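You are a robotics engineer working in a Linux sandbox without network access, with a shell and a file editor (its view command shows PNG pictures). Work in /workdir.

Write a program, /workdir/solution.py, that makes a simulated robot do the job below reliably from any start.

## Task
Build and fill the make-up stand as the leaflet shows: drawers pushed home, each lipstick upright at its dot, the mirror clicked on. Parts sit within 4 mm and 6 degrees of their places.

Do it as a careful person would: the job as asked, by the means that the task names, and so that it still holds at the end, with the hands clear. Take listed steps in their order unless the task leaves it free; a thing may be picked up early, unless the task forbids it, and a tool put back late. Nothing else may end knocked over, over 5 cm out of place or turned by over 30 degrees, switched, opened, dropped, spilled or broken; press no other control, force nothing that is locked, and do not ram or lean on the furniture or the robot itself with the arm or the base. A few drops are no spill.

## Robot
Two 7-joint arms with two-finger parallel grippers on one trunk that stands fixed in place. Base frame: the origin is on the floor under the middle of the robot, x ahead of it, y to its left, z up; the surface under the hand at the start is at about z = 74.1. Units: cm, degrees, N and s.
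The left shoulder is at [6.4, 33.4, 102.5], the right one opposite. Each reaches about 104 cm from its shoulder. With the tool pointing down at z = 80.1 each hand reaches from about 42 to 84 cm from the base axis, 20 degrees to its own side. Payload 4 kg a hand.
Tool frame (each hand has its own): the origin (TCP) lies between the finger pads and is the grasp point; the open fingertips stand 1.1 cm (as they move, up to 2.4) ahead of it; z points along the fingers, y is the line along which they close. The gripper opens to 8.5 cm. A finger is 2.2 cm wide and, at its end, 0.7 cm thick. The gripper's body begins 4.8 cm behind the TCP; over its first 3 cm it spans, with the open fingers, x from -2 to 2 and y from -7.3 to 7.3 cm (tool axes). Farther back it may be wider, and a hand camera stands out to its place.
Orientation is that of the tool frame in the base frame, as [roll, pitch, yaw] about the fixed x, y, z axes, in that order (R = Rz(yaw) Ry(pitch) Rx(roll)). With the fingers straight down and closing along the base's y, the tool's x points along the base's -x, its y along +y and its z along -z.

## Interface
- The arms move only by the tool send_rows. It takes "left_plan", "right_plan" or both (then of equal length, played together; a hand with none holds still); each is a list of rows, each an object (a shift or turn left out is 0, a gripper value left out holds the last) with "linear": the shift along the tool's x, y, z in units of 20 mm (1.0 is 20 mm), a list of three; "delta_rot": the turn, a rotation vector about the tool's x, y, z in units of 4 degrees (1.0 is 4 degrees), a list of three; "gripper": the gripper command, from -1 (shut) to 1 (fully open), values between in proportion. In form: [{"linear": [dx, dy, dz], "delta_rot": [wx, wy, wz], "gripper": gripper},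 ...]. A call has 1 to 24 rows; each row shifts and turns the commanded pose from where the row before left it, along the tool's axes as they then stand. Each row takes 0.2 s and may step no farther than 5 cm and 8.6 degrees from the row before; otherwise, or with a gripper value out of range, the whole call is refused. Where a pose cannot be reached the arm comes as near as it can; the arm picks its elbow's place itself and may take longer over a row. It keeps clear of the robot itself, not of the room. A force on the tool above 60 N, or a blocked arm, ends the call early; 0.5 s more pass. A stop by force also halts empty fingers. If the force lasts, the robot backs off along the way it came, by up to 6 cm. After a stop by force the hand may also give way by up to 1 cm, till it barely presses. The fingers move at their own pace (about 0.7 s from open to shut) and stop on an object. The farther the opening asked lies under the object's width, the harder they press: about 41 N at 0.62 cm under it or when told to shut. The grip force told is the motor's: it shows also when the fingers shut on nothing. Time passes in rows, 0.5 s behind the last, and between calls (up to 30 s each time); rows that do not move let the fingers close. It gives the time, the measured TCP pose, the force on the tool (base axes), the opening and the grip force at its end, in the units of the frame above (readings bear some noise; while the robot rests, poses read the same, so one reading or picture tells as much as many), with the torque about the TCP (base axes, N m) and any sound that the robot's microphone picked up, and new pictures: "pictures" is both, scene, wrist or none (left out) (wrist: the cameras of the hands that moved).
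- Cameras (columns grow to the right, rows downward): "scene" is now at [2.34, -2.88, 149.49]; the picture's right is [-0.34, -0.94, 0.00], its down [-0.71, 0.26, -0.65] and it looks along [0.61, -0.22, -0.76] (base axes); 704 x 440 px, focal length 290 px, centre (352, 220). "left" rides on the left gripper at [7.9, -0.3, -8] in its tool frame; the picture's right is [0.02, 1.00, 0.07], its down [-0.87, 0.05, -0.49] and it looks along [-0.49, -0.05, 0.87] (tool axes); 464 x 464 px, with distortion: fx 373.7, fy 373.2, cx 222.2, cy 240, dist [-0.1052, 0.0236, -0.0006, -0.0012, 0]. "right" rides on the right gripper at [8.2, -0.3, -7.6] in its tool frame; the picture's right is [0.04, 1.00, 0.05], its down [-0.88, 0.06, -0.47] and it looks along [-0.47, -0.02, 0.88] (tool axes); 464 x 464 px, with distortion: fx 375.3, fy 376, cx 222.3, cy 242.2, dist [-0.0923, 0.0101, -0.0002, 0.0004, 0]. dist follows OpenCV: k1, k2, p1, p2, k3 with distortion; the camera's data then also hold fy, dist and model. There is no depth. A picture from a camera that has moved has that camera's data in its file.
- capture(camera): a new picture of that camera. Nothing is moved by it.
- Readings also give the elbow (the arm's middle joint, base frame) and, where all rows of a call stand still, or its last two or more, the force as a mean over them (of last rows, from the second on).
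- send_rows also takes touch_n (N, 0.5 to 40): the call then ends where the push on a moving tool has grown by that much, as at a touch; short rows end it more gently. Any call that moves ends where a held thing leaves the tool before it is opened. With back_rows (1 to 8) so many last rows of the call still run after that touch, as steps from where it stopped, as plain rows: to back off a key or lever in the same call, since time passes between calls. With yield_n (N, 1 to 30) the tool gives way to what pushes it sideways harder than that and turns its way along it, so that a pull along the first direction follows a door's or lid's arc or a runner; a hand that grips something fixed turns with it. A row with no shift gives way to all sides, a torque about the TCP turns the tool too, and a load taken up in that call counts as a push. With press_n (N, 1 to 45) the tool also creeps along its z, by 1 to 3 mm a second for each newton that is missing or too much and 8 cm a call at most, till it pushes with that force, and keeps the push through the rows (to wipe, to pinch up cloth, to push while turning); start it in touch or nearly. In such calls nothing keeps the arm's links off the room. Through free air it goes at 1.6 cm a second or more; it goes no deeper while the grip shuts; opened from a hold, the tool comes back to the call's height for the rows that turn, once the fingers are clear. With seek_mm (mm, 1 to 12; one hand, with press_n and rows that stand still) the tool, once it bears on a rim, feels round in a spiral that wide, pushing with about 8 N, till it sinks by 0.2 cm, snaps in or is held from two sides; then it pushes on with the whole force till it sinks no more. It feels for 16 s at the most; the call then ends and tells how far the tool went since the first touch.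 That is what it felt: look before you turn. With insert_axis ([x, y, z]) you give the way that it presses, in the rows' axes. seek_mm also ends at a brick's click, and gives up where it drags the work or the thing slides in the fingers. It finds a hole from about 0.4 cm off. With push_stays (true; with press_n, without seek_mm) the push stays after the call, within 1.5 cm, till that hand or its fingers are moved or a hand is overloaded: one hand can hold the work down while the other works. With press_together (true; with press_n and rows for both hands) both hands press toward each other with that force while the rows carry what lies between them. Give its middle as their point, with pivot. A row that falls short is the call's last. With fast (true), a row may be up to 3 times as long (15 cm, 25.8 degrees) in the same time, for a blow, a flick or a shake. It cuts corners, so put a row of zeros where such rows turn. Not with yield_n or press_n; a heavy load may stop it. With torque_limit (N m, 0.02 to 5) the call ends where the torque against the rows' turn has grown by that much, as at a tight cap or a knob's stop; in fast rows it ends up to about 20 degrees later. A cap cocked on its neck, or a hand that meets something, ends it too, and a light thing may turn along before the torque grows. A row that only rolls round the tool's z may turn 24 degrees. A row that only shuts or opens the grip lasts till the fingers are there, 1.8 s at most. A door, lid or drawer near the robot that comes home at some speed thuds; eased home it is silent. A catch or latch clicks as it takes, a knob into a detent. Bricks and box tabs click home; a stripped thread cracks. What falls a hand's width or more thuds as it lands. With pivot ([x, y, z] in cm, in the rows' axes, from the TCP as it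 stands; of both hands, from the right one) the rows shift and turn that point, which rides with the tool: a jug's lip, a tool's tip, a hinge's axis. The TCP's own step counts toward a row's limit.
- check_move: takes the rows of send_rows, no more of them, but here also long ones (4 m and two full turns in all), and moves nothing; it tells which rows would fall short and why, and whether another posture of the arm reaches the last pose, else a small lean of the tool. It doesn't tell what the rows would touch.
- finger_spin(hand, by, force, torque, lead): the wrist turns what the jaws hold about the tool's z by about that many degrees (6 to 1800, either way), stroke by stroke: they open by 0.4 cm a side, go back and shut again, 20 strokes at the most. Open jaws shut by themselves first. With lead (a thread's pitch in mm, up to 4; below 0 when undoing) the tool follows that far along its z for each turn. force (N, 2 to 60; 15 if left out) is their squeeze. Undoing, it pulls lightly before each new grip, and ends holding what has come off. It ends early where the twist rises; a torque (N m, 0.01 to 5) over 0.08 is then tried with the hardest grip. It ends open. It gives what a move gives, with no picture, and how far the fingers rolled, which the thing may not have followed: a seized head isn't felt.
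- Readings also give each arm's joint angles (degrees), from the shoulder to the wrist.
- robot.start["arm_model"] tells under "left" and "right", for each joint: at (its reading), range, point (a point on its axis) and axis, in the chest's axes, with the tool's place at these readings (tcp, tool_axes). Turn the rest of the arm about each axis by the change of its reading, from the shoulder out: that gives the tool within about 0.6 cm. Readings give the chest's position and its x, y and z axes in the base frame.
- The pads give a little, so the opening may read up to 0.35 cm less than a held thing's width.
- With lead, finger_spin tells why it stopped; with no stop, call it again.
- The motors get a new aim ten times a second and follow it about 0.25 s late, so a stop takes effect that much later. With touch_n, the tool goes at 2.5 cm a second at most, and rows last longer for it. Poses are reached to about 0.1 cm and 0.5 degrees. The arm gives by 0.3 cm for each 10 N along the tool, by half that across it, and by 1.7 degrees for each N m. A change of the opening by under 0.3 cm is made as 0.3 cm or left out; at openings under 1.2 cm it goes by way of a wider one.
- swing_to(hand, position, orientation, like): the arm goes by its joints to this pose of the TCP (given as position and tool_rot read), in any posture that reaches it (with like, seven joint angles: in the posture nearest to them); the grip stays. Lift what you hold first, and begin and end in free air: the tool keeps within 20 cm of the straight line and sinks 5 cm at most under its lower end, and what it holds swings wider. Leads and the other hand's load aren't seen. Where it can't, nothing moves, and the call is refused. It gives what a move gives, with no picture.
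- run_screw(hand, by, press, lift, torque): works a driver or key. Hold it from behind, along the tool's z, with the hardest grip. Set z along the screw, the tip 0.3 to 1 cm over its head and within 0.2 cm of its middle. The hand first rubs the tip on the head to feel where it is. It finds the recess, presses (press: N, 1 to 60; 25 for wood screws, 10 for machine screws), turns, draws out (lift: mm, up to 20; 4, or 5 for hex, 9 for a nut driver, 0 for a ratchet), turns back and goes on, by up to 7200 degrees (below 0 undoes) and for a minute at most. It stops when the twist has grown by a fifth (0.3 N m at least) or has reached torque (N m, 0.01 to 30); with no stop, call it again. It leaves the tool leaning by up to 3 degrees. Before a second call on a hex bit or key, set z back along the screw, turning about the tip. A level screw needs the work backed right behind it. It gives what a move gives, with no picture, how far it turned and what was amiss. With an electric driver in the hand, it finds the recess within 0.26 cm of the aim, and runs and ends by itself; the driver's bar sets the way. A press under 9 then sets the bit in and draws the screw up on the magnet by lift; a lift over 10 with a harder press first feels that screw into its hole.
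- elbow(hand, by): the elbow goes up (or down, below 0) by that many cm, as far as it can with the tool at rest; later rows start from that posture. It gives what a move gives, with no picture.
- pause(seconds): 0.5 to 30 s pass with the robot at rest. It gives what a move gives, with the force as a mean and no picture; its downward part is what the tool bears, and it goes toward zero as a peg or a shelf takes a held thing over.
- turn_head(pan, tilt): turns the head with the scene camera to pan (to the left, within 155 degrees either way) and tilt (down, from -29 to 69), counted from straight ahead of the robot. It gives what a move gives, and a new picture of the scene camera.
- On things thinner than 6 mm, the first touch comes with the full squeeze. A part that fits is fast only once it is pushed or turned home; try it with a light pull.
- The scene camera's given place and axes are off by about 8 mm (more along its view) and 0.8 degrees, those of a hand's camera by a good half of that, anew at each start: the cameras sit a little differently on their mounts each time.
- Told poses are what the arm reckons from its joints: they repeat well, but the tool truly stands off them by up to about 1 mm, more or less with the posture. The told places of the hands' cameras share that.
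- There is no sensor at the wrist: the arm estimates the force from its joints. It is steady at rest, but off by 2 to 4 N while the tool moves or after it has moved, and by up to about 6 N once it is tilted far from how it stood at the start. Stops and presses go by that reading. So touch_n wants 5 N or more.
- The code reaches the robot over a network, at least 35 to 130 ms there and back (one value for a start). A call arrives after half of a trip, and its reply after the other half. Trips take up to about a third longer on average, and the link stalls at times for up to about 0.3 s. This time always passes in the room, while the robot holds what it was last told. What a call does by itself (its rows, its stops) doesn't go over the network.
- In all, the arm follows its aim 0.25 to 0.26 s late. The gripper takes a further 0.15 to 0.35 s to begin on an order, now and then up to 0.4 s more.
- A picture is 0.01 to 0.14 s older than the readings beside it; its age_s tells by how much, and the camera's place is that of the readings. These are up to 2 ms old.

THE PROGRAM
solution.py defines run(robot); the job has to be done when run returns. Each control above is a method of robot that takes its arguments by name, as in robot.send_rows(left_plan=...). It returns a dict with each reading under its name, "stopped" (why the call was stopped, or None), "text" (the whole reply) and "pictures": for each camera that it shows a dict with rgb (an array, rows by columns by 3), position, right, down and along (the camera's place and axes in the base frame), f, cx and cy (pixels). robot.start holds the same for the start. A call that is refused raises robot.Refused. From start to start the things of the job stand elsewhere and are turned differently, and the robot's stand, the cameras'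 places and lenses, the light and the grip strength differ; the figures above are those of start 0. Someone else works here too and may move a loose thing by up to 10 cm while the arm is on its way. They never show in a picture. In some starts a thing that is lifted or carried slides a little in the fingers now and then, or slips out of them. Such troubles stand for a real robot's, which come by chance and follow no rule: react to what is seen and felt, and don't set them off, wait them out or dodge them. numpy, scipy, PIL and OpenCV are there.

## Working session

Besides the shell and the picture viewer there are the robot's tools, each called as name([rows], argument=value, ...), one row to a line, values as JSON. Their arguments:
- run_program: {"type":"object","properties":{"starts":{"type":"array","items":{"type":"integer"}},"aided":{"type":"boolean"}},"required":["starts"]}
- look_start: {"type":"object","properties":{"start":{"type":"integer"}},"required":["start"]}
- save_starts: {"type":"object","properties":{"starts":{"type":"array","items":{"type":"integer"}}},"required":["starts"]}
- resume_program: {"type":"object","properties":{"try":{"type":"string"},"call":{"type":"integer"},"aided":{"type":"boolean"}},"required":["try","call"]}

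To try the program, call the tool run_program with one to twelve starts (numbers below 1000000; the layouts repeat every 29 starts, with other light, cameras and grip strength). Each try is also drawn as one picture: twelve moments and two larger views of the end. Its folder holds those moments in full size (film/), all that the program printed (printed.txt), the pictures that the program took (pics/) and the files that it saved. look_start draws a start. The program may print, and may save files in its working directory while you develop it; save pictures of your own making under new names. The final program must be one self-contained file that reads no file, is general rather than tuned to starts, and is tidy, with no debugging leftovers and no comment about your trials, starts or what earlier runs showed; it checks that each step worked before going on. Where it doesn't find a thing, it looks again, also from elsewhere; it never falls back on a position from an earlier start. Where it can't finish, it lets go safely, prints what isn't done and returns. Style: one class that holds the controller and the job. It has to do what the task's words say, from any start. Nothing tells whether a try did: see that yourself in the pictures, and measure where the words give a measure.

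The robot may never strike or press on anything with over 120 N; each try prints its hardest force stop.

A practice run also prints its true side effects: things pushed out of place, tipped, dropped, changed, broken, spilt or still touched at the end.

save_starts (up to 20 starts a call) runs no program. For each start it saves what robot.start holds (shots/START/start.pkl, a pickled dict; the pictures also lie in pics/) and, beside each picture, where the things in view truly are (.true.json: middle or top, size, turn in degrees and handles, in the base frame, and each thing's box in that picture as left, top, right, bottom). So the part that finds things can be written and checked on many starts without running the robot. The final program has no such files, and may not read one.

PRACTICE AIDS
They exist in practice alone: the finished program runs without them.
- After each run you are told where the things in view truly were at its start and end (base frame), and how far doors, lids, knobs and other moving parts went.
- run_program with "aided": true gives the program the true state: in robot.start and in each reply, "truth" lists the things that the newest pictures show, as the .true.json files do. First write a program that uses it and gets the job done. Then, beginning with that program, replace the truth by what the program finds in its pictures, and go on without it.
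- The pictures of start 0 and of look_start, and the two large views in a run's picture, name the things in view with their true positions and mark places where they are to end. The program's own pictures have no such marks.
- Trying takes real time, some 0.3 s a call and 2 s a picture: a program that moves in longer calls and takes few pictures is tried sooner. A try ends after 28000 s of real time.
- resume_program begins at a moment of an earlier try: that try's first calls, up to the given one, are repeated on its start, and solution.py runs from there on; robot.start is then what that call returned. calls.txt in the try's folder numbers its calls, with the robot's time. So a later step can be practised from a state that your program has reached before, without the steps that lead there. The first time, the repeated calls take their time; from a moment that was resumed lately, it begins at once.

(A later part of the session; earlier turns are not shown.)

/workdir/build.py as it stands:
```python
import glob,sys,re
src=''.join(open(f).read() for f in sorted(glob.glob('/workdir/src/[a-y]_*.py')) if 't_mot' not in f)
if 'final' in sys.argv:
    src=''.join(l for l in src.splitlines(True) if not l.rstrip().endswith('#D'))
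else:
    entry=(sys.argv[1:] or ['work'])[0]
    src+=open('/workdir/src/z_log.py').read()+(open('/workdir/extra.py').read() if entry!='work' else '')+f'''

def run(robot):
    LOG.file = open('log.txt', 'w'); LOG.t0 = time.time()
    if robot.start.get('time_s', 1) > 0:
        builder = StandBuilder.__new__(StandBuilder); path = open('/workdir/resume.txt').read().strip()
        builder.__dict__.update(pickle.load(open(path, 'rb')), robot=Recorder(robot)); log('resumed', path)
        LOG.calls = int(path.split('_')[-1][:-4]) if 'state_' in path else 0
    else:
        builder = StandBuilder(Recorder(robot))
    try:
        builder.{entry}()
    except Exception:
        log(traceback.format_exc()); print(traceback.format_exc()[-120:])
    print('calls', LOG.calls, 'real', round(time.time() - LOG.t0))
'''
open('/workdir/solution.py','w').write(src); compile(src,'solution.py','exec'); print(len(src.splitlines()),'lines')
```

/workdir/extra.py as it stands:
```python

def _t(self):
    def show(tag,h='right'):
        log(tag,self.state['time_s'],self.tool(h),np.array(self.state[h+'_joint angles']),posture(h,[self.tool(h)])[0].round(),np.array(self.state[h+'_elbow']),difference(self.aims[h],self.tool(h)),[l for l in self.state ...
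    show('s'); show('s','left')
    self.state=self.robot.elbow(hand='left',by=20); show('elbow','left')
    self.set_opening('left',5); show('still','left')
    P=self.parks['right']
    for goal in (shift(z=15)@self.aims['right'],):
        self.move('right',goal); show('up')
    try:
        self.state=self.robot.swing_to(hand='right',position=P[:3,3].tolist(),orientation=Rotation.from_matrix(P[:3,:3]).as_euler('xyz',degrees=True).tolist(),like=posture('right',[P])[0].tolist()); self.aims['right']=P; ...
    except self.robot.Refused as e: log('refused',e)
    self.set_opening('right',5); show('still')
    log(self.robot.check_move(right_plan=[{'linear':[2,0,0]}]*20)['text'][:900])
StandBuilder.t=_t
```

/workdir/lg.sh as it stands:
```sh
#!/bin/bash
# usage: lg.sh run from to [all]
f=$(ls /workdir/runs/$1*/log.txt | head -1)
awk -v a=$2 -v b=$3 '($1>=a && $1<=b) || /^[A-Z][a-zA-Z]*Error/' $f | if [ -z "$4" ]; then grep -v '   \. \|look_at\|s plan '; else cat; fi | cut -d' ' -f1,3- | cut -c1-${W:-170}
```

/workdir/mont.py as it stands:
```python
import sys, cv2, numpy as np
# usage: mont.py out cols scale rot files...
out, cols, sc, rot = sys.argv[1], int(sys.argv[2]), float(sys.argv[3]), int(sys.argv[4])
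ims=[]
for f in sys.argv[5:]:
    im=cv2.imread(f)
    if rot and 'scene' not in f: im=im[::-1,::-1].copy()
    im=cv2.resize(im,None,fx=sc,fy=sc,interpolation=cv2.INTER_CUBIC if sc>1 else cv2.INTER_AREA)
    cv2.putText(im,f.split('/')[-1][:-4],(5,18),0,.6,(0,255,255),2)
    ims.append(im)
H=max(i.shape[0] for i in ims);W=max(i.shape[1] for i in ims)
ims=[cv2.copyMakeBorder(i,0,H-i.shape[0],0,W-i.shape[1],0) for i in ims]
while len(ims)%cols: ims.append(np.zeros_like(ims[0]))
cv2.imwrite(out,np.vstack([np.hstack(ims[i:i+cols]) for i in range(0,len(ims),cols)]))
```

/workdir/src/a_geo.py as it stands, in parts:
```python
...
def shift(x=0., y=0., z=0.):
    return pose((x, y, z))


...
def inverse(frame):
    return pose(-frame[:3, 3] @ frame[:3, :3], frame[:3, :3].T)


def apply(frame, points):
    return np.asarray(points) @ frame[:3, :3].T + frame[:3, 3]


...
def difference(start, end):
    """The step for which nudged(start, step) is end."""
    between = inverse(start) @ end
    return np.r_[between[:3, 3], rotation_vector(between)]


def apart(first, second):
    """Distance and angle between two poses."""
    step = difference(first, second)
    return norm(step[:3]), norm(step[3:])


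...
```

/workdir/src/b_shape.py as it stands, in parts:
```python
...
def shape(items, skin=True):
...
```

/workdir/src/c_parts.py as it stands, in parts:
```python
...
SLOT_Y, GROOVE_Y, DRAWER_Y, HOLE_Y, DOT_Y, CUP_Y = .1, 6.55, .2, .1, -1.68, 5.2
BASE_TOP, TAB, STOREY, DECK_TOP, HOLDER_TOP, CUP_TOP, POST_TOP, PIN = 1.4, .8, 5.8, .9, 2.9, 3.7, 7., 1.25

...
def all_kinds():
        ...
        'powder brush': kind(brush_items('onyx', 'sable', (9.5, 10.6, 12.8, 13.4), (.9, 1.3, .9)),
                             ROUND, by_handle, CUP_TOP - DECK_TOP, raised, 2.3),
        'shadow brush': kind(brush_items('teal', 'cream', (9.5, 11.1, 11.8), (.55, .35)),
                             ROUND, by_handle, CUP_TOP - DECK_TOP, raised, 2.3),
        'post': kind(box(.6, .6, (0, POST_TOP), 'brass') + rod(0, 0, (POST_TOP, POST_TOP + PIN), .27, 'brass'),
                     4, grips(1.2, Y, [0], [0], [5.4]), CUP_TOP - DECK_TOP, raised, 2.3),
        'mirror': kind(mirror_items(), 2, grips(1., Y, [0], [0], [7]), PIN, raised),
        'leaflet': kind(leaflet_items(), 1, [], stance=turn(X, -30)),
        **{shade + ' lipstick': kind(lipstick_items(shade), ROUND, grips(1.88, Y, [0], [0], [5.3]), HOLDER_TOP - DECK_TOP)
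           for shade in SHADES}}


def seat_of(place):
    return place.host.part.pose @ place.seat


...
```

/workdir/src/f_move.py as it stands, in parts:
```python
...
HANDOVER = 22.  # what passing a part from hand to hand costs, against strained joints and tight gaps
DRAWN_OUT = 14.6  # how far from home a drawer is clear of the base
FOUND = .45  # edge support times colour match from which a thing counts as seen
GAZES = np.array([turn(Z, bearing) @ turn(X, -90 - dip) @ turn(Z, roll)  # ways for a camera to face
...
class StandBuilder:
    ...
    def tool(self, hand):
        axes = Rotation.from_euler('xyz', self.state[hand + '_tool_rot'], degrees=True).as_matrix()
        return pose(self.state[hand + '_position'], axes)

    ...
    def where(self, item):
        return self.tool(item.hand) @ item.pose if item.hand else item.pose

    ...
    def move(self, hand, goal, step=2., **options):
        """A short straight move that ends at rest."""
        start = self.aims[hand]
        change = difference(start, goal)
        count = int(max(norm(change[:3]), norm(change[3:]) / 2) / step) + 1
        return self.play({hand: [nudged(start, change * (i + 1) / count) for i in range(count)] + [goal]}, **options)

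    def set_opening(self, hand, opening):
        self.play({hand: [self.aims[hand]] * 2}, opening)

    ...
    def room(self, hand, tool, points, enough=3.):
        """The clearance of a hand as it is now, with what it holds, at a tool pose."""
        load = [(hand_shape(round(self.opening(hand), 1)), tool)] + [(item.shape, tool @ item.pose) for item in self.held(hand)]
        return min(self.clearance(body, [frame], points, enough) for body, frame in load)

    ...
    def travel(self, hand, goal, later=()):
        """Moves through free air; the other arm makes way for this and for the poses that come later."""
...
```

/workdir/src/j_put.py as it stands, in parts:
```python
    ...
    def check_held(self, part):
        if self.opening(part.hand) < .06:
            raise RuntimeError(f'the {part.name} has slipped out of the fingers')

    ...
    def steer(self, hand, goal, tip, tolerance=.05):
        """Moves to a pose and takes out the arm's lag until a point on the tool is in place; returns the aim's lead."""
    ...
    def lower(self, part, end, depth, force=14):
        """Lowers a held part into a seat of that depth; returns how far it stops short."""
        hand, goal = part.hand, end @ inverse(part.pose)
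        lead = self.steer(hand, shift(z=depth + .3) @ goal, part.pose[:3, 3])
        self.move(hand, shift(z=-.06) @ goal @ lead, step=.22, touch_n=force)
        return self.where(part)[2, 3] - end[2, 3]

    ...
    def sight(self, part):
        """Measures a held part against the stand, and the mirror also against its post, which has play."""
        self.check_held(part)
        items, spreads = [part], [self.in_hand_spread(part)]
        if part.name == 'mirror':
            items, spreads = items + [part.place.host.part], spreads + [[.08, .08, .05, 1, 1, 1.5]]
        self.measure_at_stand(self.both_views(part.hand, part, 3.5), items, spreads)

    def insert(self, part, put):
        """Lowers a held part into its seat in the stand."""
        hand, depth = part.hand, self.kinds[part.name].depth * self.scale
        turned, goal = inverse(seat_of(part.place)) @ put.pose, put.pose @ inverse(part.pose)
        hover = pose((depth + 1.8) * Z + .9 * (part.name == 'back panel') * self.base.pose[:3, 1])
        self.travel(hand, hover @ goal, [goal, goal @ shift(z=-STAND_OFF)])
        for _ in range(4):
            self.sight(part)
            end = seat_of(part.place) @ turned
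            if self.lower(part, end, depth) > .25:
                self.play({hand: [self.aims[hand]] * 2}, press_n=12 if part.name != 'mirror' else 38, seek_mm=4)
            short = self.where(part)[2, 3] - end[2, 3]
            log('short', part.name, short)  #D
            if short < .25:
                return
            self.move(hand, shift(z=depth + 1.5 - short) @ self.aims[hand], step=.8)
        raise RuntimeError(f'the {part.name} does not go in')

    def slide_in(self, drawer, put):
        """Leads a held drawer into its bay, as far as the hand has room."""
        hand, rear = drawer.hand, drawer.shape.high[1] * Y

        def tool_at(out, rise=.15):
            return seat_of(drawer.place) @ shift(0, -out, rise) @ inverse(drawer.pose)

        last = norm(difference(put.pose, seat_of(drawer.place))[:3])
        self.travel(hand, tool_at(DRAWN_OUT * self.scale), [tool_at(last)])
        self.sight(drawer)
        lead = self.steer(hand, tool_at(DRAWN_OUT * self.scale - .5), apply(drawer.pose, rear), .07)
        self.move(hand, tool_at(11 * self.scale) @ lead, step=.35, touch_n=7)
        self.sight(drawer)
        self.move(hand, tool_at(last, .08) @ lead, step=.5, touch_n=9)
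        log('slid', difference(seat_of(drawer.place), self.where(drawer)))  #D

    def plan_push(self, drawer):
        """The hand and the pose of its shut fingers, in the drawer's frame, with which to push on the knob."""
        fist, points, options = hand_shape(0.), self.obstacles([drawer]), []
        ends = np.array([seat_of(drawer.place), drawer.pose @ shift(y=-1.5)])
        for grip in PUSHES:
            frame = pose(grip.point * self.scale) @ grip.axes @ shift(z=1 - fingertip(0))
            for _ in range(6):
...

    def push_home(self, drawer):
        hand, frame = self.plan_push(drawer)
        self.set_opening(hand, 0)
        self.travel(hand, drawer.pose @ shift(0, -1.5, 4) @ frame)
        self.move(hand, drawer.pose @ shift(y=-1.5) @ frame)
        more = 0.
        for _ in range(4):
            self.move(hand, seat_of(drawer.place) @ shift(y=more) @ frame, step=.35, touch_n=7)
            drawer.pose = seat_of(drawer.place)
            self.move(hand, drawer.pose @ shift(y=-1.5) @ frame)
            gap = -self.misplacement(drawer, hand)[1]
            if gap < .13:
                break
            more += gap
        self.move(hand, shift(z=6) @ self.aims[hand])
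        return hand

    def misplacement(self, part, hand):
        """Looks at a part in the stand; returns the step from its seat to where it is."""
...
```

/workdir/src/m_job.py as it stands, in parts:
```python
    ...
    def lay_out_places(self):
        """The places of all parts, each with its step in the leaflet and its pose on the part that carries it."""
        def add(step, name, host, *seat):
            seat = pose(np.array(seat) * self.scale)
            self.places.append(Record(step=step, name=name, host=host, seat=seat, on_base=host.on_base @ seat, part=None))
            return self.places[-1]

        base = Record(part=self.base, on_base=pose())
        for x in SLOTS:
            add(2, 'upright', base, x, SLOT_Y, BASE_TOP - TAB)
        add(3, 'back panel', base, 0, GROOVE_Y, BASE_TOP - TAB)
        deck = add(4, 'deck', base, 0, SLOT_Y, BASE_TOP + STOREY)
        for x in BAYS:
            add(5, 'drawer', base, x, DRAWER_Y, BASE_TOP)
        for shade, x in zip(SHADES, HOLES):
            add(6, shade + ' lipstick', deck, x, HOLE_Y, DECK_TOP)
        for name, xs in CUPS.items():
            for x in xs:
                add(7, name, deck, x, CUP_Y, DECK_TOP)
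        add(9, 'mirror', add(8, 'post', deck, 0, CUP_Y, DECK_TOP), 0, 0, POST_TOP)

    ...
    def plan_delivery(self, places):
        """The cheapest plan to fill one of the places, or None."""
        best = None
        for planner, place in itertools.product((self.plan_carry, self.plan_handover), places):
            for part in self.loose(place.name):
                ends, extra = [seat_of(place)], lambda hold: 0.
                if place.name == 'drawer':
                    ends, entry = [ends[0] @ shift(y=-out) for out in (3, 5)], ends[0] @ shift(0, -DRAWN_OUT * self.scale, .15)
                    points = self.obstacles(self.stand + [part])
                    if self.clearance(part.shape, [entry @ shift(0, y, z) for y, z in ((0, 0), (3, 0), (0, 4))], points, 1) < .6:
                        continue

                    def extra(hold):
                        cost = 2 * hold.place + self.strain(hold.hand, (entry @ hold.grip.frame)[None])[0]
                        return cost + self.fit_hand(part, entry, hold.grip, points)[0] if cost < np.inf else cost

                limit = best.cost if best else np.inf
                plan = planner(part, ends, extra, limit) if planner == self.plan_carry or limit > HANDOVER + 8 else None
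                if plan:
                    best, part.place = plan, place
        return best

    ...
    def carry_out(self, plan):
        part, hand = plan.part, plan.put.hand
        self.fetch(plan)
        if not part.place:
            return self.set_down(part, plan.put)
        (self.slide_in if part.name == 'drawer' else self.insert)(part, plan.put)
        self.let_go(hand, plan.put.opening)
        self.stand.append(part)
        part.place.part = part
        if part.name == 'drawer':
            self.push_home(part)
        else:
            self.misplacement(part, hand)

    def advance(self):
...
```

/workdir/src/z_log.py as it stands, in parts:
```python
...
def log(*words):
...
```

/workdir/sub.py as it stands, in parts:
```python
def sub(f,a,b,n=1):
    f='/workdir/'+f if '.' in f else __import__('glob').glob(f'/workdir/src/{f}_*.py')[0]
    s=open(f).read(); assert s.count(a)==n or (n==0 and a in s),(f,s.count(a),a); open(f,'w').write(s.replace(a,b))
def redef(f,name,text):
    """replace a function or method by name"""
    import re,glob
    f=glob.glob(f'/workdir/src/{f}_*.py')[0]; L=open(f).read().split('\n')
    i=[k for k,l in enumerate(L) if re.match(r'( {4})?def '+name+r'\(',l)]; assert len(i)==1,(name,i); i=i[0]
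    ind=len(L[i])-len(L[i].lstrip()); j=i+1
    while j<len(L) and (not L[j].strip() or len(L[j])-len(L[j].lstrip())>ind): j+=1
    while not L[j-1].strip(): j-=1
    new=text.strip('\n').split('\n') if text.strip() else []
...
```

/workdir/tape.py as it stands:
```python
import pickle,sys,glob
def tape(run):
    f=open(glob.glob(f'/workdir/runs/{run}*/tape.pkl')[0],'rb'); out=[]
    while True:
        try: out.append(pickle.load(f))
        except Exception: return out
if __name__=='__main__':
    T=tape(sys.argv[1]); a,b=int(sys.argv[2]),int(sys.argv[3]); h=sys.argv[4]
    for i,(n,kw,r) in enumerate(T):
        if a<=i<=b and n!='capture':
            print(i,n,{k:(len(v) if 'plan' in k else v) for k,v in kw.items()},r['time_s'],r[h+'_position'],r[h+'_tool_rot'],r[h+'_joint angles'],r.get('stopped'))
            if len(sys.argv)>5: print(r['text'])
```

View /workdir/v/a.jpg

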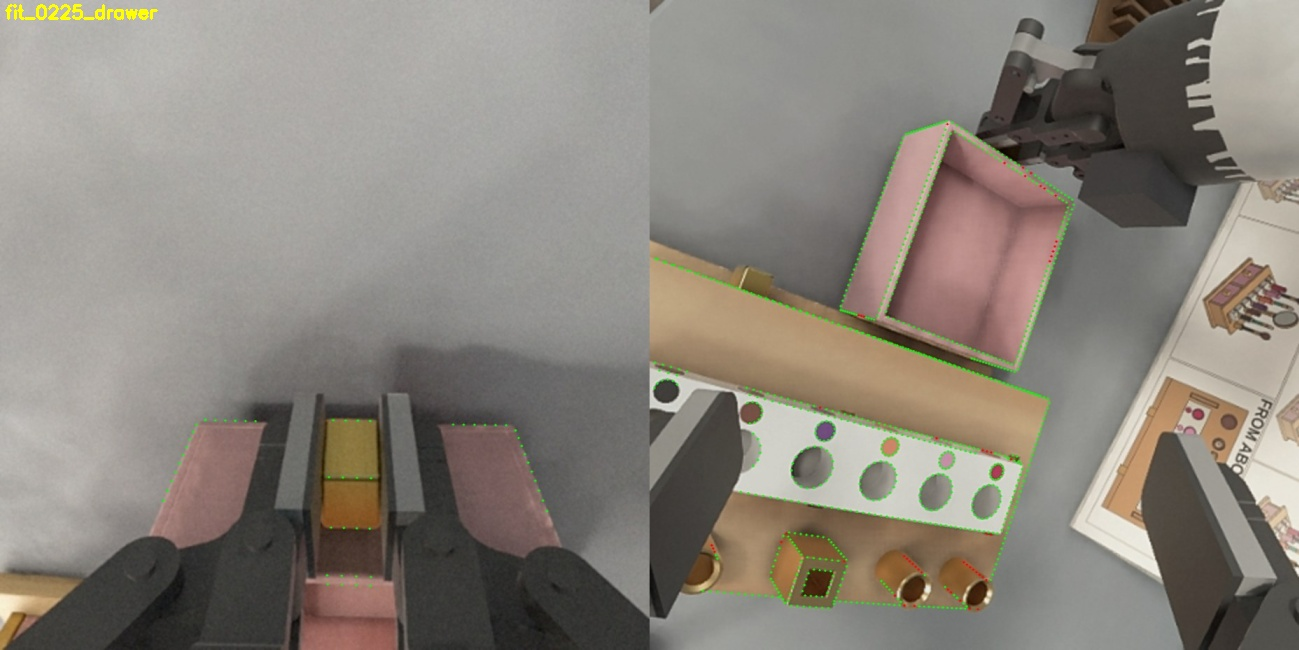

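```bash
cd /workdir && cat > /tmp/e.py <<'E'
import sys; sys.path.insert(0,'/workdir')
from sub import *
sub('f',"DRAWN_OUT = 14.6  # how far from home a drawer is clear of the base\n","DRAWN_OUT, ON_LEDGE = 14.4, 13.2  # how far from home a drawer is clear of the base, and over it but clear of the deck\n")
redef('j','slide_in','''
    def slide_in(self, drawer, put):
        """Rests the rear of a held drawer on the base and leads it into its bay, as far as the hand has room."""
        hand, last = drawer.hand, RELEASES[put.place]

        def tool_at(out, rise):
            return seat_of(drawer.place) @ shift(0, -out * self.scale, rise) @ inverse(drawer.pose)

        self.travel(hand, tool_at(DRAWN_OUT, .7), [tool_at(last, 0)])
        for _ in range(4):
            self.sight(drawer)
            self.move(hand, tool_at(ON_LEDGE, .6), step=.5, touch_n=7)
            lead = self.steer(hand, tool_at(ON_LEDGE, .06), apply(drawer.pose, drawer.shape.high[1] * Y), .08)
            self.move(hand, tool_at(last, .1) @ lead, step=.5, touch_n=7)
            self.check_held(drawer)
            log('slid', difference(seat_of(drawer.place), self.where(drawer)))  #D
            if apart(self.tool(hand), tool_at(last, .1))[0] < 1:
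                return
            self.move(hand, tool_at(ON_LEDGE, .1) @ lead, step=.5, touch_n=12)
            self.move(hand, tool_at(DRAWN_OUT, .7), step=.5, touch_n=12)
        raise RuntimeError('the drawer does not go in')
''')
sub('f',"FOUND = ","RELEASES = (3., 5.)  # how far from home a drawer may be let go\nFOUND = ")
sub('m',"[ends[0] @ shift(y=-out) for out in (3, 5)], ends[0] @ shift(0, -DRAWN_OUT * self.scale, .15)","[ends[0] @ shift(y=-out * self.scale) for out in RELEASES], ends[0] @ shift(0, -DRAWN_OUT * self.scale, .15)")
redef('j','push_home','''
    def push_home(self, drawer):
        """Pushes on a drawer's knob with shut fingers until the drawer meets the back panel."""
        hand, frame = self.plan_push(drawer)
        self.set_opening(hand, 0)
        self.travel(hand, drawer.pose @ shift(0, -1.5, 4) @ frame, [seat_of(drawer.place) @ frame])
        self.misplacement(drawer, hand)
        self.move(hand, drawer.pose @ shift(y=-1.2) @ frame, touch_n=9)
        self.move(hand, seat_of(drawer.place) @ shift(y=.12) @ frame, step=.35, touch_n=7)
        drawer.pose = seat_of(drawer.place) @ shift(y=min(difference(seat_of(drawer.place), self.tool(hand) @ inverse(frame))[1], 0))
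        self.move(hand, drawer.pose @ shift(y=-1.5) @ frame, step=.7)
        self.move(hand, shift(z=6) @ self.aims[hand])
        return hand
''')
sub('m',"""        if part.name == 'drawer':
            self.push_home(part)
        else:
            self.misplacement(part, hand)
""","""        self.misplacement(part, self.push_home(part) if part.name == 'drawer' else hand)
""")
E
python /tmp/e.py && python build.py; echo /workdir/runs/024_start20/state_203.pkl > resume.txt; tail -3 runs/024*/calls.txt; wc -l runs/024*/calls.txt
```

```text
1868 lines
236 465.2 s send_rows
237 465.2 s capture
238 465.3 s capture
238 runs/024_start20/calls.txt
```

resume_program(try="024_start20", call=203)

```text
start 20: the program ran to its end; ended at 609 s after 85 calls; force stops 0; side effects: mu coral is still touched; picture: runs/025_start20/film.png
truly, at the start (base frame, cm): make-up stand base middle [56.9, 1.9, 75.2], turned -152.0 degrees; upright panel middle [53.9, 44.8, 78.4], turned 119.0 degrees; upright panel middle [55.8, 41.6, 78.4], turned 119.0 degrees; upright panel middle [57.6, 38.3, 78.4], turned 119.0 degrees; white back panel middle [52.1, 48.1, 78.0], turned 29.0 degrees; pink drawer middle [46.4, 18.9, 77.2], turned -123.0 degrees; pink drawer middle [63.4, 22.3, 77.2], turned 95.0 degrees; top deck middle [82.2, -13.0, 76.3], turned 17.0 degrees; ruby lipstick middle [59.8, -13.9, 78.0], turned -53.0 degrees; rose lipstick middle [58.6, -19.8, 78.0], turned -61.0 degrees; coral lipstick middle [68.4, -51.2, 78.0], turned -146.0 degrees; plum lipstick middle [56.9, -34.7, 78.0], turned -58.0 degrees; cocoa lipstick middle [56.0, -12.4, 78.0], turned 167.0 degrees; onyx lipstick middle [74.7, -31.0, 78.0], turned -76.0 degrees; black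 powder brush middle [46.4, -17.4, 81.2], turned 127.0 degrees; teal shadow brush middle [50.8, -35.6, 80.5], turned -90.0 degrees
truly, at the end (base frame, cm): make-up stand base middle [56.9, 1.9, 75.2], turned -152.0 degrees; upright panel middle [66.8, 7.0, 78.6], turned 28.0 degrees; upright panel middle [47.2, -3.4, 78.6], turned 28.0 degrees; upright panel middle [57.0, 1.8, 78.6], turned 28.0 degrees; pink drawer middle [51.6, 0.0, 78.5], turned -152.0 degrees; pink drawer middle [61.5, 5.1, 78.5], turned -152.0 degrees; top deck middle [57.2, 1.4, 83.1], turned -152.0 degrees; ruby lipstick middle [59.8, -13.9, 78.0], turned -53.0 degrees; rose lipstick middle [58.6, -19.8, 78.0], turned -61.0 degrees; coral lipstick middle [58.6, 2.3, 88.4], turned -103.0 degrees; plum lipstick middle [56.9, -34.7, 78.0], turned -58.0 degrees; cocoa lipstick middle [56.0, -12.4, 78.0], turned 167.0 degrees; onyx lipstick middle [74.7, -31.0, 78.0], turned -76.0 degrees; black powder brush middle [46.4, -17.4, 81.2], turned 127.0 degrees; teal shadow brush middle [50.8, -35.6, 80.5], turned -90.0 degrees; teal shadow brush middle [49.4, -29.7, 80.5], turned 139.0 degrees
80, in insert
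    raise RuntimeError(f'the {part.name} does not go in')
RuntimeError: the coral lipstick does not go in

calls 288 real 243
```

```bash
cd /workdir && W=170 ./lg.sh 025 0 999 | tail -100
```

```text
0 resumed /workdir/runs/024_start20/state_203.pkl
203 POINT 7
203 CHOSEN drawer left [0 -7.9 3.1] 0 6.54 3.80 left [0 -7.9 3.1] 0 6.17 3.80 meet None cost 12.71
207 measure drawer 0.78 [0.04 -0.03 0.03 0.28 -0.07 0]
217 measure drawer 0.83 [0.02 -0.05 -0.02 -0.6 0.32 -0.19] deck 0.91 [-0.02 0.08 0.05 -0.02 0 0.04] [0.03 0.09 -0.04 -0.07 0.06 0.03]
221 slid [-0.04 -2.67 0.21 -0.13 0.02 -0.15]
231 measure drawer 0.88 [-0.02 -0.02 -0.15 0.4 -0.04 0.13] deck 0.84 [-0.04 -0.01 -0.04 0.02 -0.02 -0.06] [-0.1 0.02 0.03 -0.07 -0.11 0.01]
231 PLACED drawer [-0.02 -2.69 0.11 0.25 0 0.03]
239 measure drawer 0.75 [0.05 0.21 0.05 -0.13 -0.28 -0.93] deck 0.84 [-0.04 -0.02 0.02 0.01 -0.02 0] [-0.1 0.07 0.08 -0.1 -0.11 0]
239 PLACED drawer [0.09 0.24 0.03 -0.14 -0.27 -0.93]
239 POINT 8
239 CHOSEN coral lipstick right [0 0 5.3] 0 0.14 4.20 right [0 0 5.3] 0 0.16 4.20 meet None cost 0.29
243 measure coral lipstick 0.79 [-0.02 -0.05 0.02 0 0.16 0]
256 measure coral lipstick 0.78 [0.02 -0.03 -0.06 -0.33 -0.17 0] deck 0.85 [0.14 -0.07 -0.03 -0.05 -0.07 0.07] [0.03 -0.11 -0.05 0.09 -0.04 -0.02]
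260 short coral lipstick 0.40
263 measure coral lipstick 0.77 [-0.01 0.03 -0.06 0.1 -0.6 0] deck 0.84 [0.03 -0.05 0.01 -0.01 -0.02 0.03] [0.03 -0.1 -0.06 0.08 -0.04 -0.05]
267 short coral lipstick 0.39
272 measure coral lipstick 0.73 [-0.01 -0.01 -0.05 0.06 -0.41 0] deck 0.84 [-0.02 0.11 0 -0.03 0.03 0.02] [0.01 -0.1 -0.05 0.09 -0.03 -0.03]
278 short coral lipstick 0.30
281 measure coral lipstick 0.75 [0.01 0 0.05 0.01 0.4 0] deck 0.84 [-0.05 0.03 -0.01 -0.02 -0.01 0.03] [0.02 -0.1 -0.04 0.1 -0.03 -0.03]
287 short coral lipstick 0.33
288 Traceback (most recent call last):
RuntimeError: coral lipstick does not go in
```

```bash
cd /workdir && W=200 ./lg.sh 025 256 268 all;  W=200 ./lg.sh 025 232 235 all; python mont.py v/a.jpg 1 .6 0 runs/025*/fit_0256* 2>&1 | tail -1
```

```text
256 measure coral lipstick 0.78 [0.02 -0.03 -0.06 -0.33 -0.17 0] deck 0.85 [0.14 -0.07 -0.03 -0.05 -0.07 0.07] [0.03 -0.11 -0.05 0.09 -0.04 -0.02]
257    . r 4 [58.51 2.59 90.6] err [0.13 -0.01 -0.12] 0.44 F [0 0.8 0.2] open 1.76  
258    . r 2 [58.39 2.58 90.72] err [0.11 -0.02 -0.08] 0.19 F [1.2 1.7 -1.5] open 1.76  
259    . r 12 [58.42 2.64 88.96] err [0.14 0.04 0.39] 0.19 F [-1 0.3 5.6] open 1.76 {'touch_n': 14} 
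260    . r 2 [58.3 2.47 88.95] err [0.02 -0.13 0.38] 0.82 F [3.5 0.1 6.7] open 1.76 {'press_n': 12, 'seek_mm': 4} 
260 short coral lipstick 0.40
261    . r 5 [58.03 2.6 91.28] err [-0.27 0.13 -0.64] 0.60 F [0.7 1.7 -2.4] open 1.76  
261 look_at left 21.01
263 measure coral lipstick 0.77 [-0.01 0.03 -0.06 0.1 -0.6 0] deck 0.84 [0.03 -0.05 0.01 -0.01 -0.02 0.03] [0.03 -0.1 -0.06 0.08 -0.04 -0.05]
264    . r 2 [58.28 2.6 90.76] err [-0.03 0.05 -0.03] 0.59 F [0.6 1.1 -1.1] open 1.76  
265    . r 2 [58.29 2.57 90.84] err [-0.04 0.06 0.04] 0.44 F [0.3 0.6 -1.1] open 1.76  
266    . r 12 [58.35 2.59 88.96] err [0.02 0.08 0.39] 0.44 F [-0.6 0.7 5.1] open 1.76 {'touch_n': 14} 
267    . r 2 [58.16 2.76 89.01] err [-0.17 0.25 0.44] 1.41 F [3.3 -7.9 7.6] open 1.76 {'press_n': 12, 'seek_mm': 4} 
267 short coral lipstick 0.39
268    . r 5 [57.69 3.47 91.39] err [-0.47 0.71 -0.6] 1.15 F [-0.4 1.2 -0.5] open 1.76  
268 look_at left 24.60
RuntimeError: coral lipstick does not go in
232    . l 4 [55.85 15.85 80.56] err [0 -0.02 0.04] 0.35 F [-0.3 0.9 0.5] open 0.00 {'touch_n': 9} 
233    . l 13 [57.65 12.39 80.49] err [-0.07 0.09 0.04] 0.21 F [-1.7 3.5 -0.1] open 0.00 {'touch_n': 7} 
234    . l 4 [57.01 13.74 80.55] err [0.05 0.01 0.1] 0.36 F [0.3 2.4 0] open 0.00  
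235    . l 5 [56.99 13.69 86.54] err [0.03 -0.04 0.09] 0.38 F [0.7 0.8 -0.5] open 0.00  
235 look_at right 33.52
RuntimeError: coral lipstick does not go in
```

View /workdir/v/a.jpg

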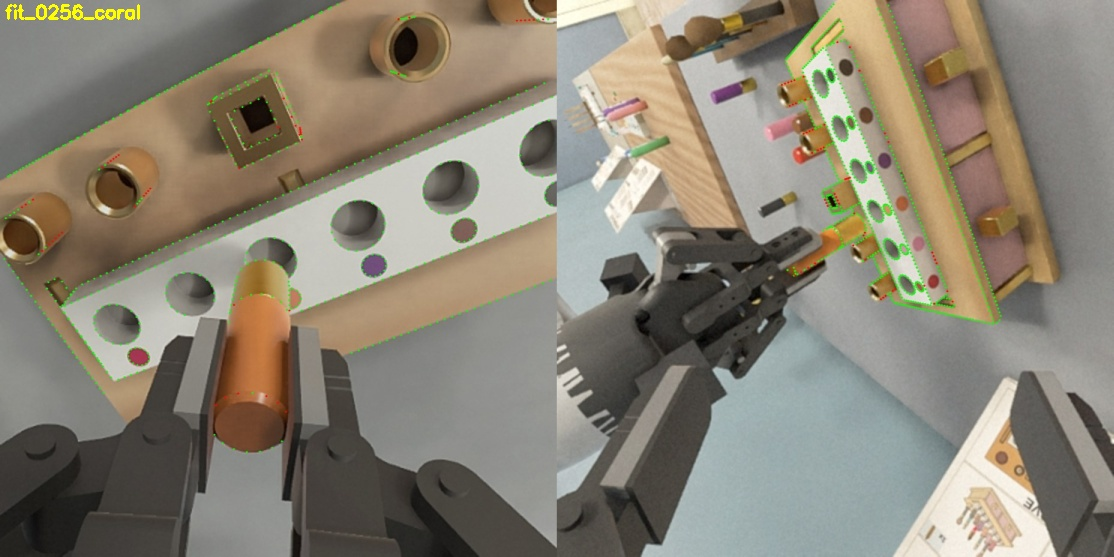

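```bash
cd /workdir && cat > /tmp/e.py <<'E'
import sys; sys.path.insert(0,'/workdir')
from sub import *
sub('c',"BASE_TOP, TAB, STOREY, DECK_TOP, HOLDER_TOP, CUP_TOP, POST_TOP, PIN = 1.4, .8, 5.8, .9, 2.9, 3.7, 7., 1.25",
"BASE_TOP, TAB, STOREY, DECK_TOP, HOLE_FLOOR, HOLDER_TOP, CUP_TOP, POST_TOP, PIN = 1.4, .8, 5.8, .9, 1.3, 2.9, 3.7, 7., 1.25")
sub('c',"HOLDER_TOP - DECK_TOP)","HOLDER_TOP - HOLE_FLOOR)")
sub('m',"deck, x, HOLE_Y, DECK_TOP)","deck, x, HOLE_Y, HOLE_FLOOR)")
sub('j',"if self.lower(part, end, depth) > .25:","if self.lower(part, end, depth) > .3 * depth:")
sub('j',"if short < .25:","if short < .3 * depth:")
E
python /tmp/e.py && python build.py; echo /workdir/runs/025_start20/state_239.pkl > resume.txt
```

```text
1868 lines
```

resume_program(try="025_start20", call=239)

```text
start 20: the program ran to its end; ended at 947 s after 289 calls; force stops 0; side effects: none; picture: runs/026_start20/film.png
truly, at the start (base frame, cm): make-up stand base middle [56.9, 1.9, 75.2], turned -152.0 degrees; upright panel middle [53.9, 44.8, 78.4], turned 119.0 degrees; upright panel middle [55.8, 41.6, 78.4], turned 119.0 degrees; upright panel middle [57.6, 38.3, 78.4], turned 119.0 degrees; white back panel middle [52.1, 48.1, 78.0], turned 29.0 degrees; pink drawer middle [46.4, 18.9, 77.2], turned -123.0 degrees; pink drawer middle [63.4, 22.3, 77.2], turned 95.0 degrees; top deck middle [82.2, -13.0, 76.3], turned 17.0 degrees; ruby lipstick middle [59.8, -13.9, 78.0], turned -53.0 degrees; rose lipstick middle [58.6, -19.8, 78.0], turned -61.0 degrees; coral lipstick middle [68.4, -51.2, 78.0], turned -146.0 degrees; plum lipstick middle [56.9, -34.7, 78.0], turned -58.0 degrees; cocoa lipstick middle [56.0, -12.4, 78.0], turned 167.0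 degrees; onyx lipstick middle [74.7, -31.0, 78.0], turned -76.0 degrees; black powder brush middle [46.4, -17.4, 81.2], turned 127.0 degrees; teal shadow brush middle [50.8, -35.6, 80.5], turned -90.0 degrees
truly, at the end (base frame, cm): make-up stand base middle [56.9, 1.9, 75.2], turned -152.0 degrees; upright panel middle [66.8, 7.1, 78.6], turned 28.0 degrees; upright panel middle [47.2, -3.3, 78.6], turned 28.0 degrees; upright panel middle [57.0, 1.9, 78.6], turned 28.0 degrees; pink drawer middle [51.6, 0.0, 78.5], turned -152.0 degrees; pink drawer middle [61.5, 5.1, 78.5], turned -152.0 degrees; top deck middle [57.2, 1.5, 83.1], turned -152.0 degrees; ruby lipstick middle [64.5, 5.8, 85.9], turned -41.0 degrees; rose lipstick middle [61.5, 4.2, 85.9], turned -47.0 degrees; coral lipstick middle [58.6, 2.6, 85.9], turned -104.0 degrees; plum lipstick middle [55.5, 1.0, 85.9], turned -60.0 degrees; cocoa lipstick middle [52.5, -0.6, 85.9], turned -120.0 degrees; onyx lipstick middle [49.6, -2.2, 85.9], turned -48.0 degrees; black powder brush middle [51.0, -6.8, 88.5], turned 170.0 degrees; teal shadow brush middle [54.6, -4.9, 87.7], turned -1.0 degrees; teal shadow brush middle [63.9, 0.0, 87.7], turned 107.0 degrees
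calls 528 real 429
```

```bash
cd /workdir && W=130 ./lg.sh 026 0 999 | grep -av POINT | sed 's/ lipstick//' | tail -100
```

```text
0 resumed /workdir/runs/025_start20/state_239.pkl
239 CHOSEN coral right [0 0 5.3] 0 0.14 4.20 right [0 0 5.3] 0 0.16 4.20 meet None cost 0.29
243 measure coral 0.77 [-0.03 -0.04 0.01 0.02 0.15 0]
256 measure coral 0.78 [-0.01 -0.01 -0.08 -0.07 -0.6 0] deck 0.85 [0.13 -0.07 -0.02 -0.05 -0.07 0.09] [0.02 -0.09 -0.05 0
261 short coral 0.34
265 measure coral 0.82 [0.05 0.03 0.04 0.47 -0.33 0] deck 0.86 [0 -0.01 0 0.04 -0.03 -0.01] [0.02 -0.09 -0.06 0.07 -0.05 
265 PLACED coral [-0.01 0.12 0.38 0.52 0.18 0]
265 CHOSEN onyx right [0 0 5.3] 10 0.39 4.20 right [0 0 5.3] 10 0.33 4.20 meet None cost 0.72
269 measure onyx 0.78 [-0.04 -0.02 -0.03 0.12 -0.06 0]
279 measure onyx 0.77 [0 -0.05 -0.04 -0.07 -0.46 0] deck 0.82 [0.03 0.02 -0.01 0.01 0.02 -0.03] [-0.03 0.05 0.09 0 0.01 -
282 short onyx 0.40
286 measure onyx 0.86 [-0.05 0 0.04 -0.24 1.26 0] deck 0.82 [-0.02 0.02 0.02 0.01 -0.02 0.03] [-0.02 0.05 0.07 0.01 0.04 
286 PLACED onyx [-0.08 -0.02 0.42 -1.01 0.47 0]
286 CHOSEN ruby left [0 0 5.3] -10 0.63 4.20 left [0 0 5.3] -10 0.62 4.20 meet None cost 1.25
291 measure ruby 0.76 [0.08 0.03 0 0.11 0.06 0]
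303 measure ruby 0.83 [-0.06 -0.02 0.05 -0.22 0.8 0] deck 0.86 [-0.14 0 0.01 -0.13 0.03 0.04] [-0.01 0.09 0 0 -0.06 -0.03
305 short ruby 0.45
309 measure ruby 0.82 [-0.02 0 0 0.02 0.34 0] deck 0.87 [0 0 0.01 -0.03 -0.02 -0.03] [0 0.09 -0.01 -0.04 -0.06 -0.02]
309 PLACED ruby [-0.05 -0.07 0.43 -0.54 -0.05 0]
309 CHOSEN cocoa left [0 0 5.3] 0 0.77 4.20 left [0 0 5.3] 0 1.50 4.20 meet None cost 2.27
315 measure cocoa 0.77 [0.03 0 -0.01 0.03 -0.07 0]
325 measure cocoa 0.85 [0.02 -0.04 0 -0.36 0.05 0] deck 0.81 [0.03 0.04 -0.02 0.01 0.01 0.04] [0.04 -0.04 -0.08 0.05 0.05
329 short cocoa 0.41
333 measure cocoa 0.82 [-0.03 0.02 0 -0.18 -0.18 0] deck 0.82 [0.01 0 0.01 0.02 0.01 0.02] [0.04 -0.03 -0.07 0.04 0.04 -0
333 PLACED cocoa [0.02 -0.01 0.4 -0.04 0.17 0]
333 CHOSEN plum right [0 0 5.3] 0 0.17 4.20 right [0 0 5.3] 0 1.00 4.20 meet None cost 1.16
337 measure plum 0.67 [-0.07 0.02 0 0.14 0.01 0]
350 measure plum 0.82 [0 0.02 -0.02 0.08 0.15 0] deck 0.81 [0.07 -0.06 -0.06 -0.03 0.04 -0.01] [0.02 -0.1 -0.05 0.11 0.01
353 short plum 0.43
357 measure plum 0.79 [-0.03 -0.01 0 -0.18 0.56 0] deck 0.81 [-0.02 0 0.01 -0.04 0 -0.01] [0.02 -0.09 -0.05 0.11 0.01 -0.
357 PLACED plum [0.02 0.03 0.42 0.22 -0.52 0]
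357 CHOSEN rose right [0 0 5.3] -10 0.33 4.20 right [0 0 5.3] -10 1.20 4.20 meet None cost 1.53
361 measure rose 0.62 [-0.04 -0.02 0 0 0.08 0]
369 measure rose 0.74 [0.01 0.05 -0.05 0.18 0.69 0] deck 0.83 [-0.03 -0.01 -0.03 0.01 -0.01 0.01] [0.04 -0.08 -0.04 0.1 0
374 short rose 0.39
381 measure rose 0.88 [0 0.01 0.07 -1.89 0.05 0] deck 0.79 [-0.07 0.07 0.01 -0.07 0 -0.13] [0.03 0.01 0.01 0.02 -0.02 -0.
381 PLACED rose [0.02 -0.09 0.46 1.74 0.06 0]
381 CHOSEN shadow brush right [0 0 7] 10 0.81 3.50 right [0 0 7] 10 0.69 3.50 meet None cost 1.50
385 measure shadow brush 0.79 [0.02 0 0.01 -0.09 0 0]
395 measure shadow brush 0.88 [0.01 -0.04 -0.03 -0.09 -0.19 0] deck 0.81 [0.09 -0.07 0.04 -0.08 -0.02 0.09] [0.02 -0.07 -0.02 0.08
400 short shadow brush 0.06
404 measure shadow brush 0.87 [-0.05 -0.09 0.13 -0.32 0.93 0] deck 0.80 [-0.01 0 -0.02 0 0.03 0.03] [0.03 -0.07 -0.02 0.08 0.04 -0
404 PLACED shadow brush [0.03 0.1 0.13 0.92 -0.24 0]
404 CHOSEN shadow brush right [0 0 7] -10 1.73 3.50 right [0 0 7] -10 0.63 3.50 meet None cost 2.36
405 travel fault right 0.17 ease 29.77 [30 40 0 64 4 82 44] 0 11 [54.91 -3.48 96.88 -179.9 9.9 72.9] [49.44 -31.08 89.88 -179.9 -1
408 measure shadow brush 0.76 [0 0.08 0 0.01 -0.06 0]
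418 measure shadow brush 0.84 [-0.01 -0.01 -0.06 0.03 -0.33 0] deck 0.84 [-0.03 0 -0.02 0.05 -0.03 -0.01] [0.08 -0.01 -0.04 -0.02 
423 short shadow brush 0.06
427 measure shadow brush 0.83 [-0.02 -0.01 0.19 0.28 0.16 0] deck 0.84 [0.02 0.02 0.02 0.05 0.02 -0.05] [0.07 -0.02 -0.04 0.01 0.0
427 PLACED shadow brush [0.04 -0.05 0.08 -0.28 -0.29 0]
427 CHOSEN powder brush left [0 0 7] -50 6.54 2.50 left [0 0 7] -50 6.18 3.50 meet None cost 12.72
428 travel fault left 1.94 ease -1.94 [20 9 0 136 -147 48 -152] 9 27 [56.79 14.71 92.57 -108.2 -37.1 -151] [39.92 -17.32 87 179.8 
430 TANGLED left [-1.1 50.5 18.9 111 -94 88.4 -149.4] [39.92 -17.32 87 179.8 -50 0.2]
434 measure powder brush 0.48 [0.02 0.03 0 0.01 0 0]
445 measure powder brush 0.82 [0 0 0.03 0.03 0.35 0] deck 0.77 [-0.04 0.09 0.06 0.17 0.02 -0.01] [0.05 -0.01 -0.06 0.05 0.01 -0.04
450 short powder brush 0.03
457 measure powder brush 0.78 [-0.02 0.05 0.05 -0.38 0.39 0] deck 0.71 [-0.02 -0.07 0 0 0.01 0.16] [0.01 -0.01 -0.01 0.02 0.01 0.0
457 PLACED powder brush [0.01 -0.01 0.01 0.55 -0.42 0]
457 CHOSEN powder brush left [0 0 7] 50 7.27 2.50 left [0 0 7] 50 12.63 2.50 meet None cost 19.89
464 measure powder brush 0.84 [-0.38 -0.02 0.02 -0.02 -0.04 0]
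476 measure powder brush 0.87 [-0.43 0.01 0.03 0.14 -0.12 0] deck 0.75 [-0.02 0.05 -0.02 -0.14 0 0.09] [0.04 0.04 0.06 -0.07 0.03 
479 short powder brush 0.10
483 measure powder brush 0.86 [-0.02 -0.01 0.06 0.22 -0.17 0] deck 0.79 [0.03 0 0.04 -0.03 -0.06 -0.25] [0.06 0.05 0.06 -0.1 0 0]
483 PLACED powder brush [0 0 0.09 0.03 0 0]
483 CHOSEN post left [0 0 5.4] -10 0.52 3.50 left [0 0 5.4] -10 1.39 3.50 meet None cost 1.91
488 measure post 0.87 [0.04 -0.02 0 0.01 -0.01 3.53]
498 measure post 0.82 [-0.01 -0.01 0.12 0.08 0.55 0.06] deck 0.74 [-0.01 0.02 -0.04 0.17 0 0.11] [0.05 -0.04 -0.06 0.01 0.01 -0.01
501 short post 0.10
505 measure post 0.81 [0.03 0.03 -0.04 0.22 0.07 -0.53] deck 0.75 [0.01 0 0 0.11 0.02 -0.01] [0.05 -0.02 -0.06 0.02 0.03 -0.03]
505 PLACED post [0 -0.07 -0.05 -0.57 0.06 -0.36]
505 CHOSEN mirror left [0 0 7] -10 3.40 3.30 left [0 0 7] -10 0.34 3.30 meet None cost 3.75
509 measure mirror 0.48 [0.01 -0.23 0.01 0.17 -0.01 -0.4]
517 measure mirror 0.69 [-0.05 0.05 0.29 -0.21 0.24 0.33] post 0.78 [0 0.02 0.03 -0.42 -0.15 0.02] deck 0.75 [-0.02 0 0.04 0.05 -0
522 short mirror -0.02
526 measure mirror 0.74 [-0.03 0.12 -0.1 -0.08 0.13 0.07] deck 0.74 [0.02 0.01 0.01 0.05 0 0] [0.01 -0.02 -0.07 0.03 -0.01 -0.01]
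526 PLACED mirror [0.07 -0.07 -0.13 0.07 -0.21 -0.11]
```

```bash
cd /workdir && W=200 ./lg.sh 026 517 524 all | grep -a ' \. '; python tape.py 026 521 522 left x | grep -av "right_\|chest\|head\|joint\|elbow" | cut -c1-300 | tail -12;  python mont.py v/a.jpg 2 .4 0 runs/026*/fit_0476* runs/026*/fit_0517* runs/026*/fit_0526* runs/026*/fit_0483*  2>&1 | tail -1
```

```text
518    . l 4 [59.12 -2.74 98.03] err [-0.07 0.02 0.15] 0.20 F [0.2 0.8 -1.2] open 1.12  
519    . l 2 [59.25 -2.74 97.9] err [0.01 0.03 0.13] 0.33 F [0.1 0.6 -1.3] open 1.12  
520    . l 2 [59.25 -2.75 97.92] err [0.06 0.03 0.16] 0.47 F [0.2 0.6 -1.2] open 1.12  
521    . l 2 [59.15 -2.74 97.94] err [0 0.04 0.21] 0.30 F [0.5 1 -0.7] open 1.12  
522    . l 9 [59.16 -2.82 96.39] err [-0.02 -0.03 0.23] 0.42 F [0 0.3 -1.4] open 1.12 {'touch_n': 14} 
523    . l 2 [59.16 -2.82 96.4] err [-0.02 -0.03 0.24] 0.47 F [-0.2 -0.4 -1] open 3.25  
524    . l 7 [58.11 -3.53 103.27] err [-0.02 -0.04 0.22] 0.47 F [0.5 0.1 -1.5] open 3.25  
```

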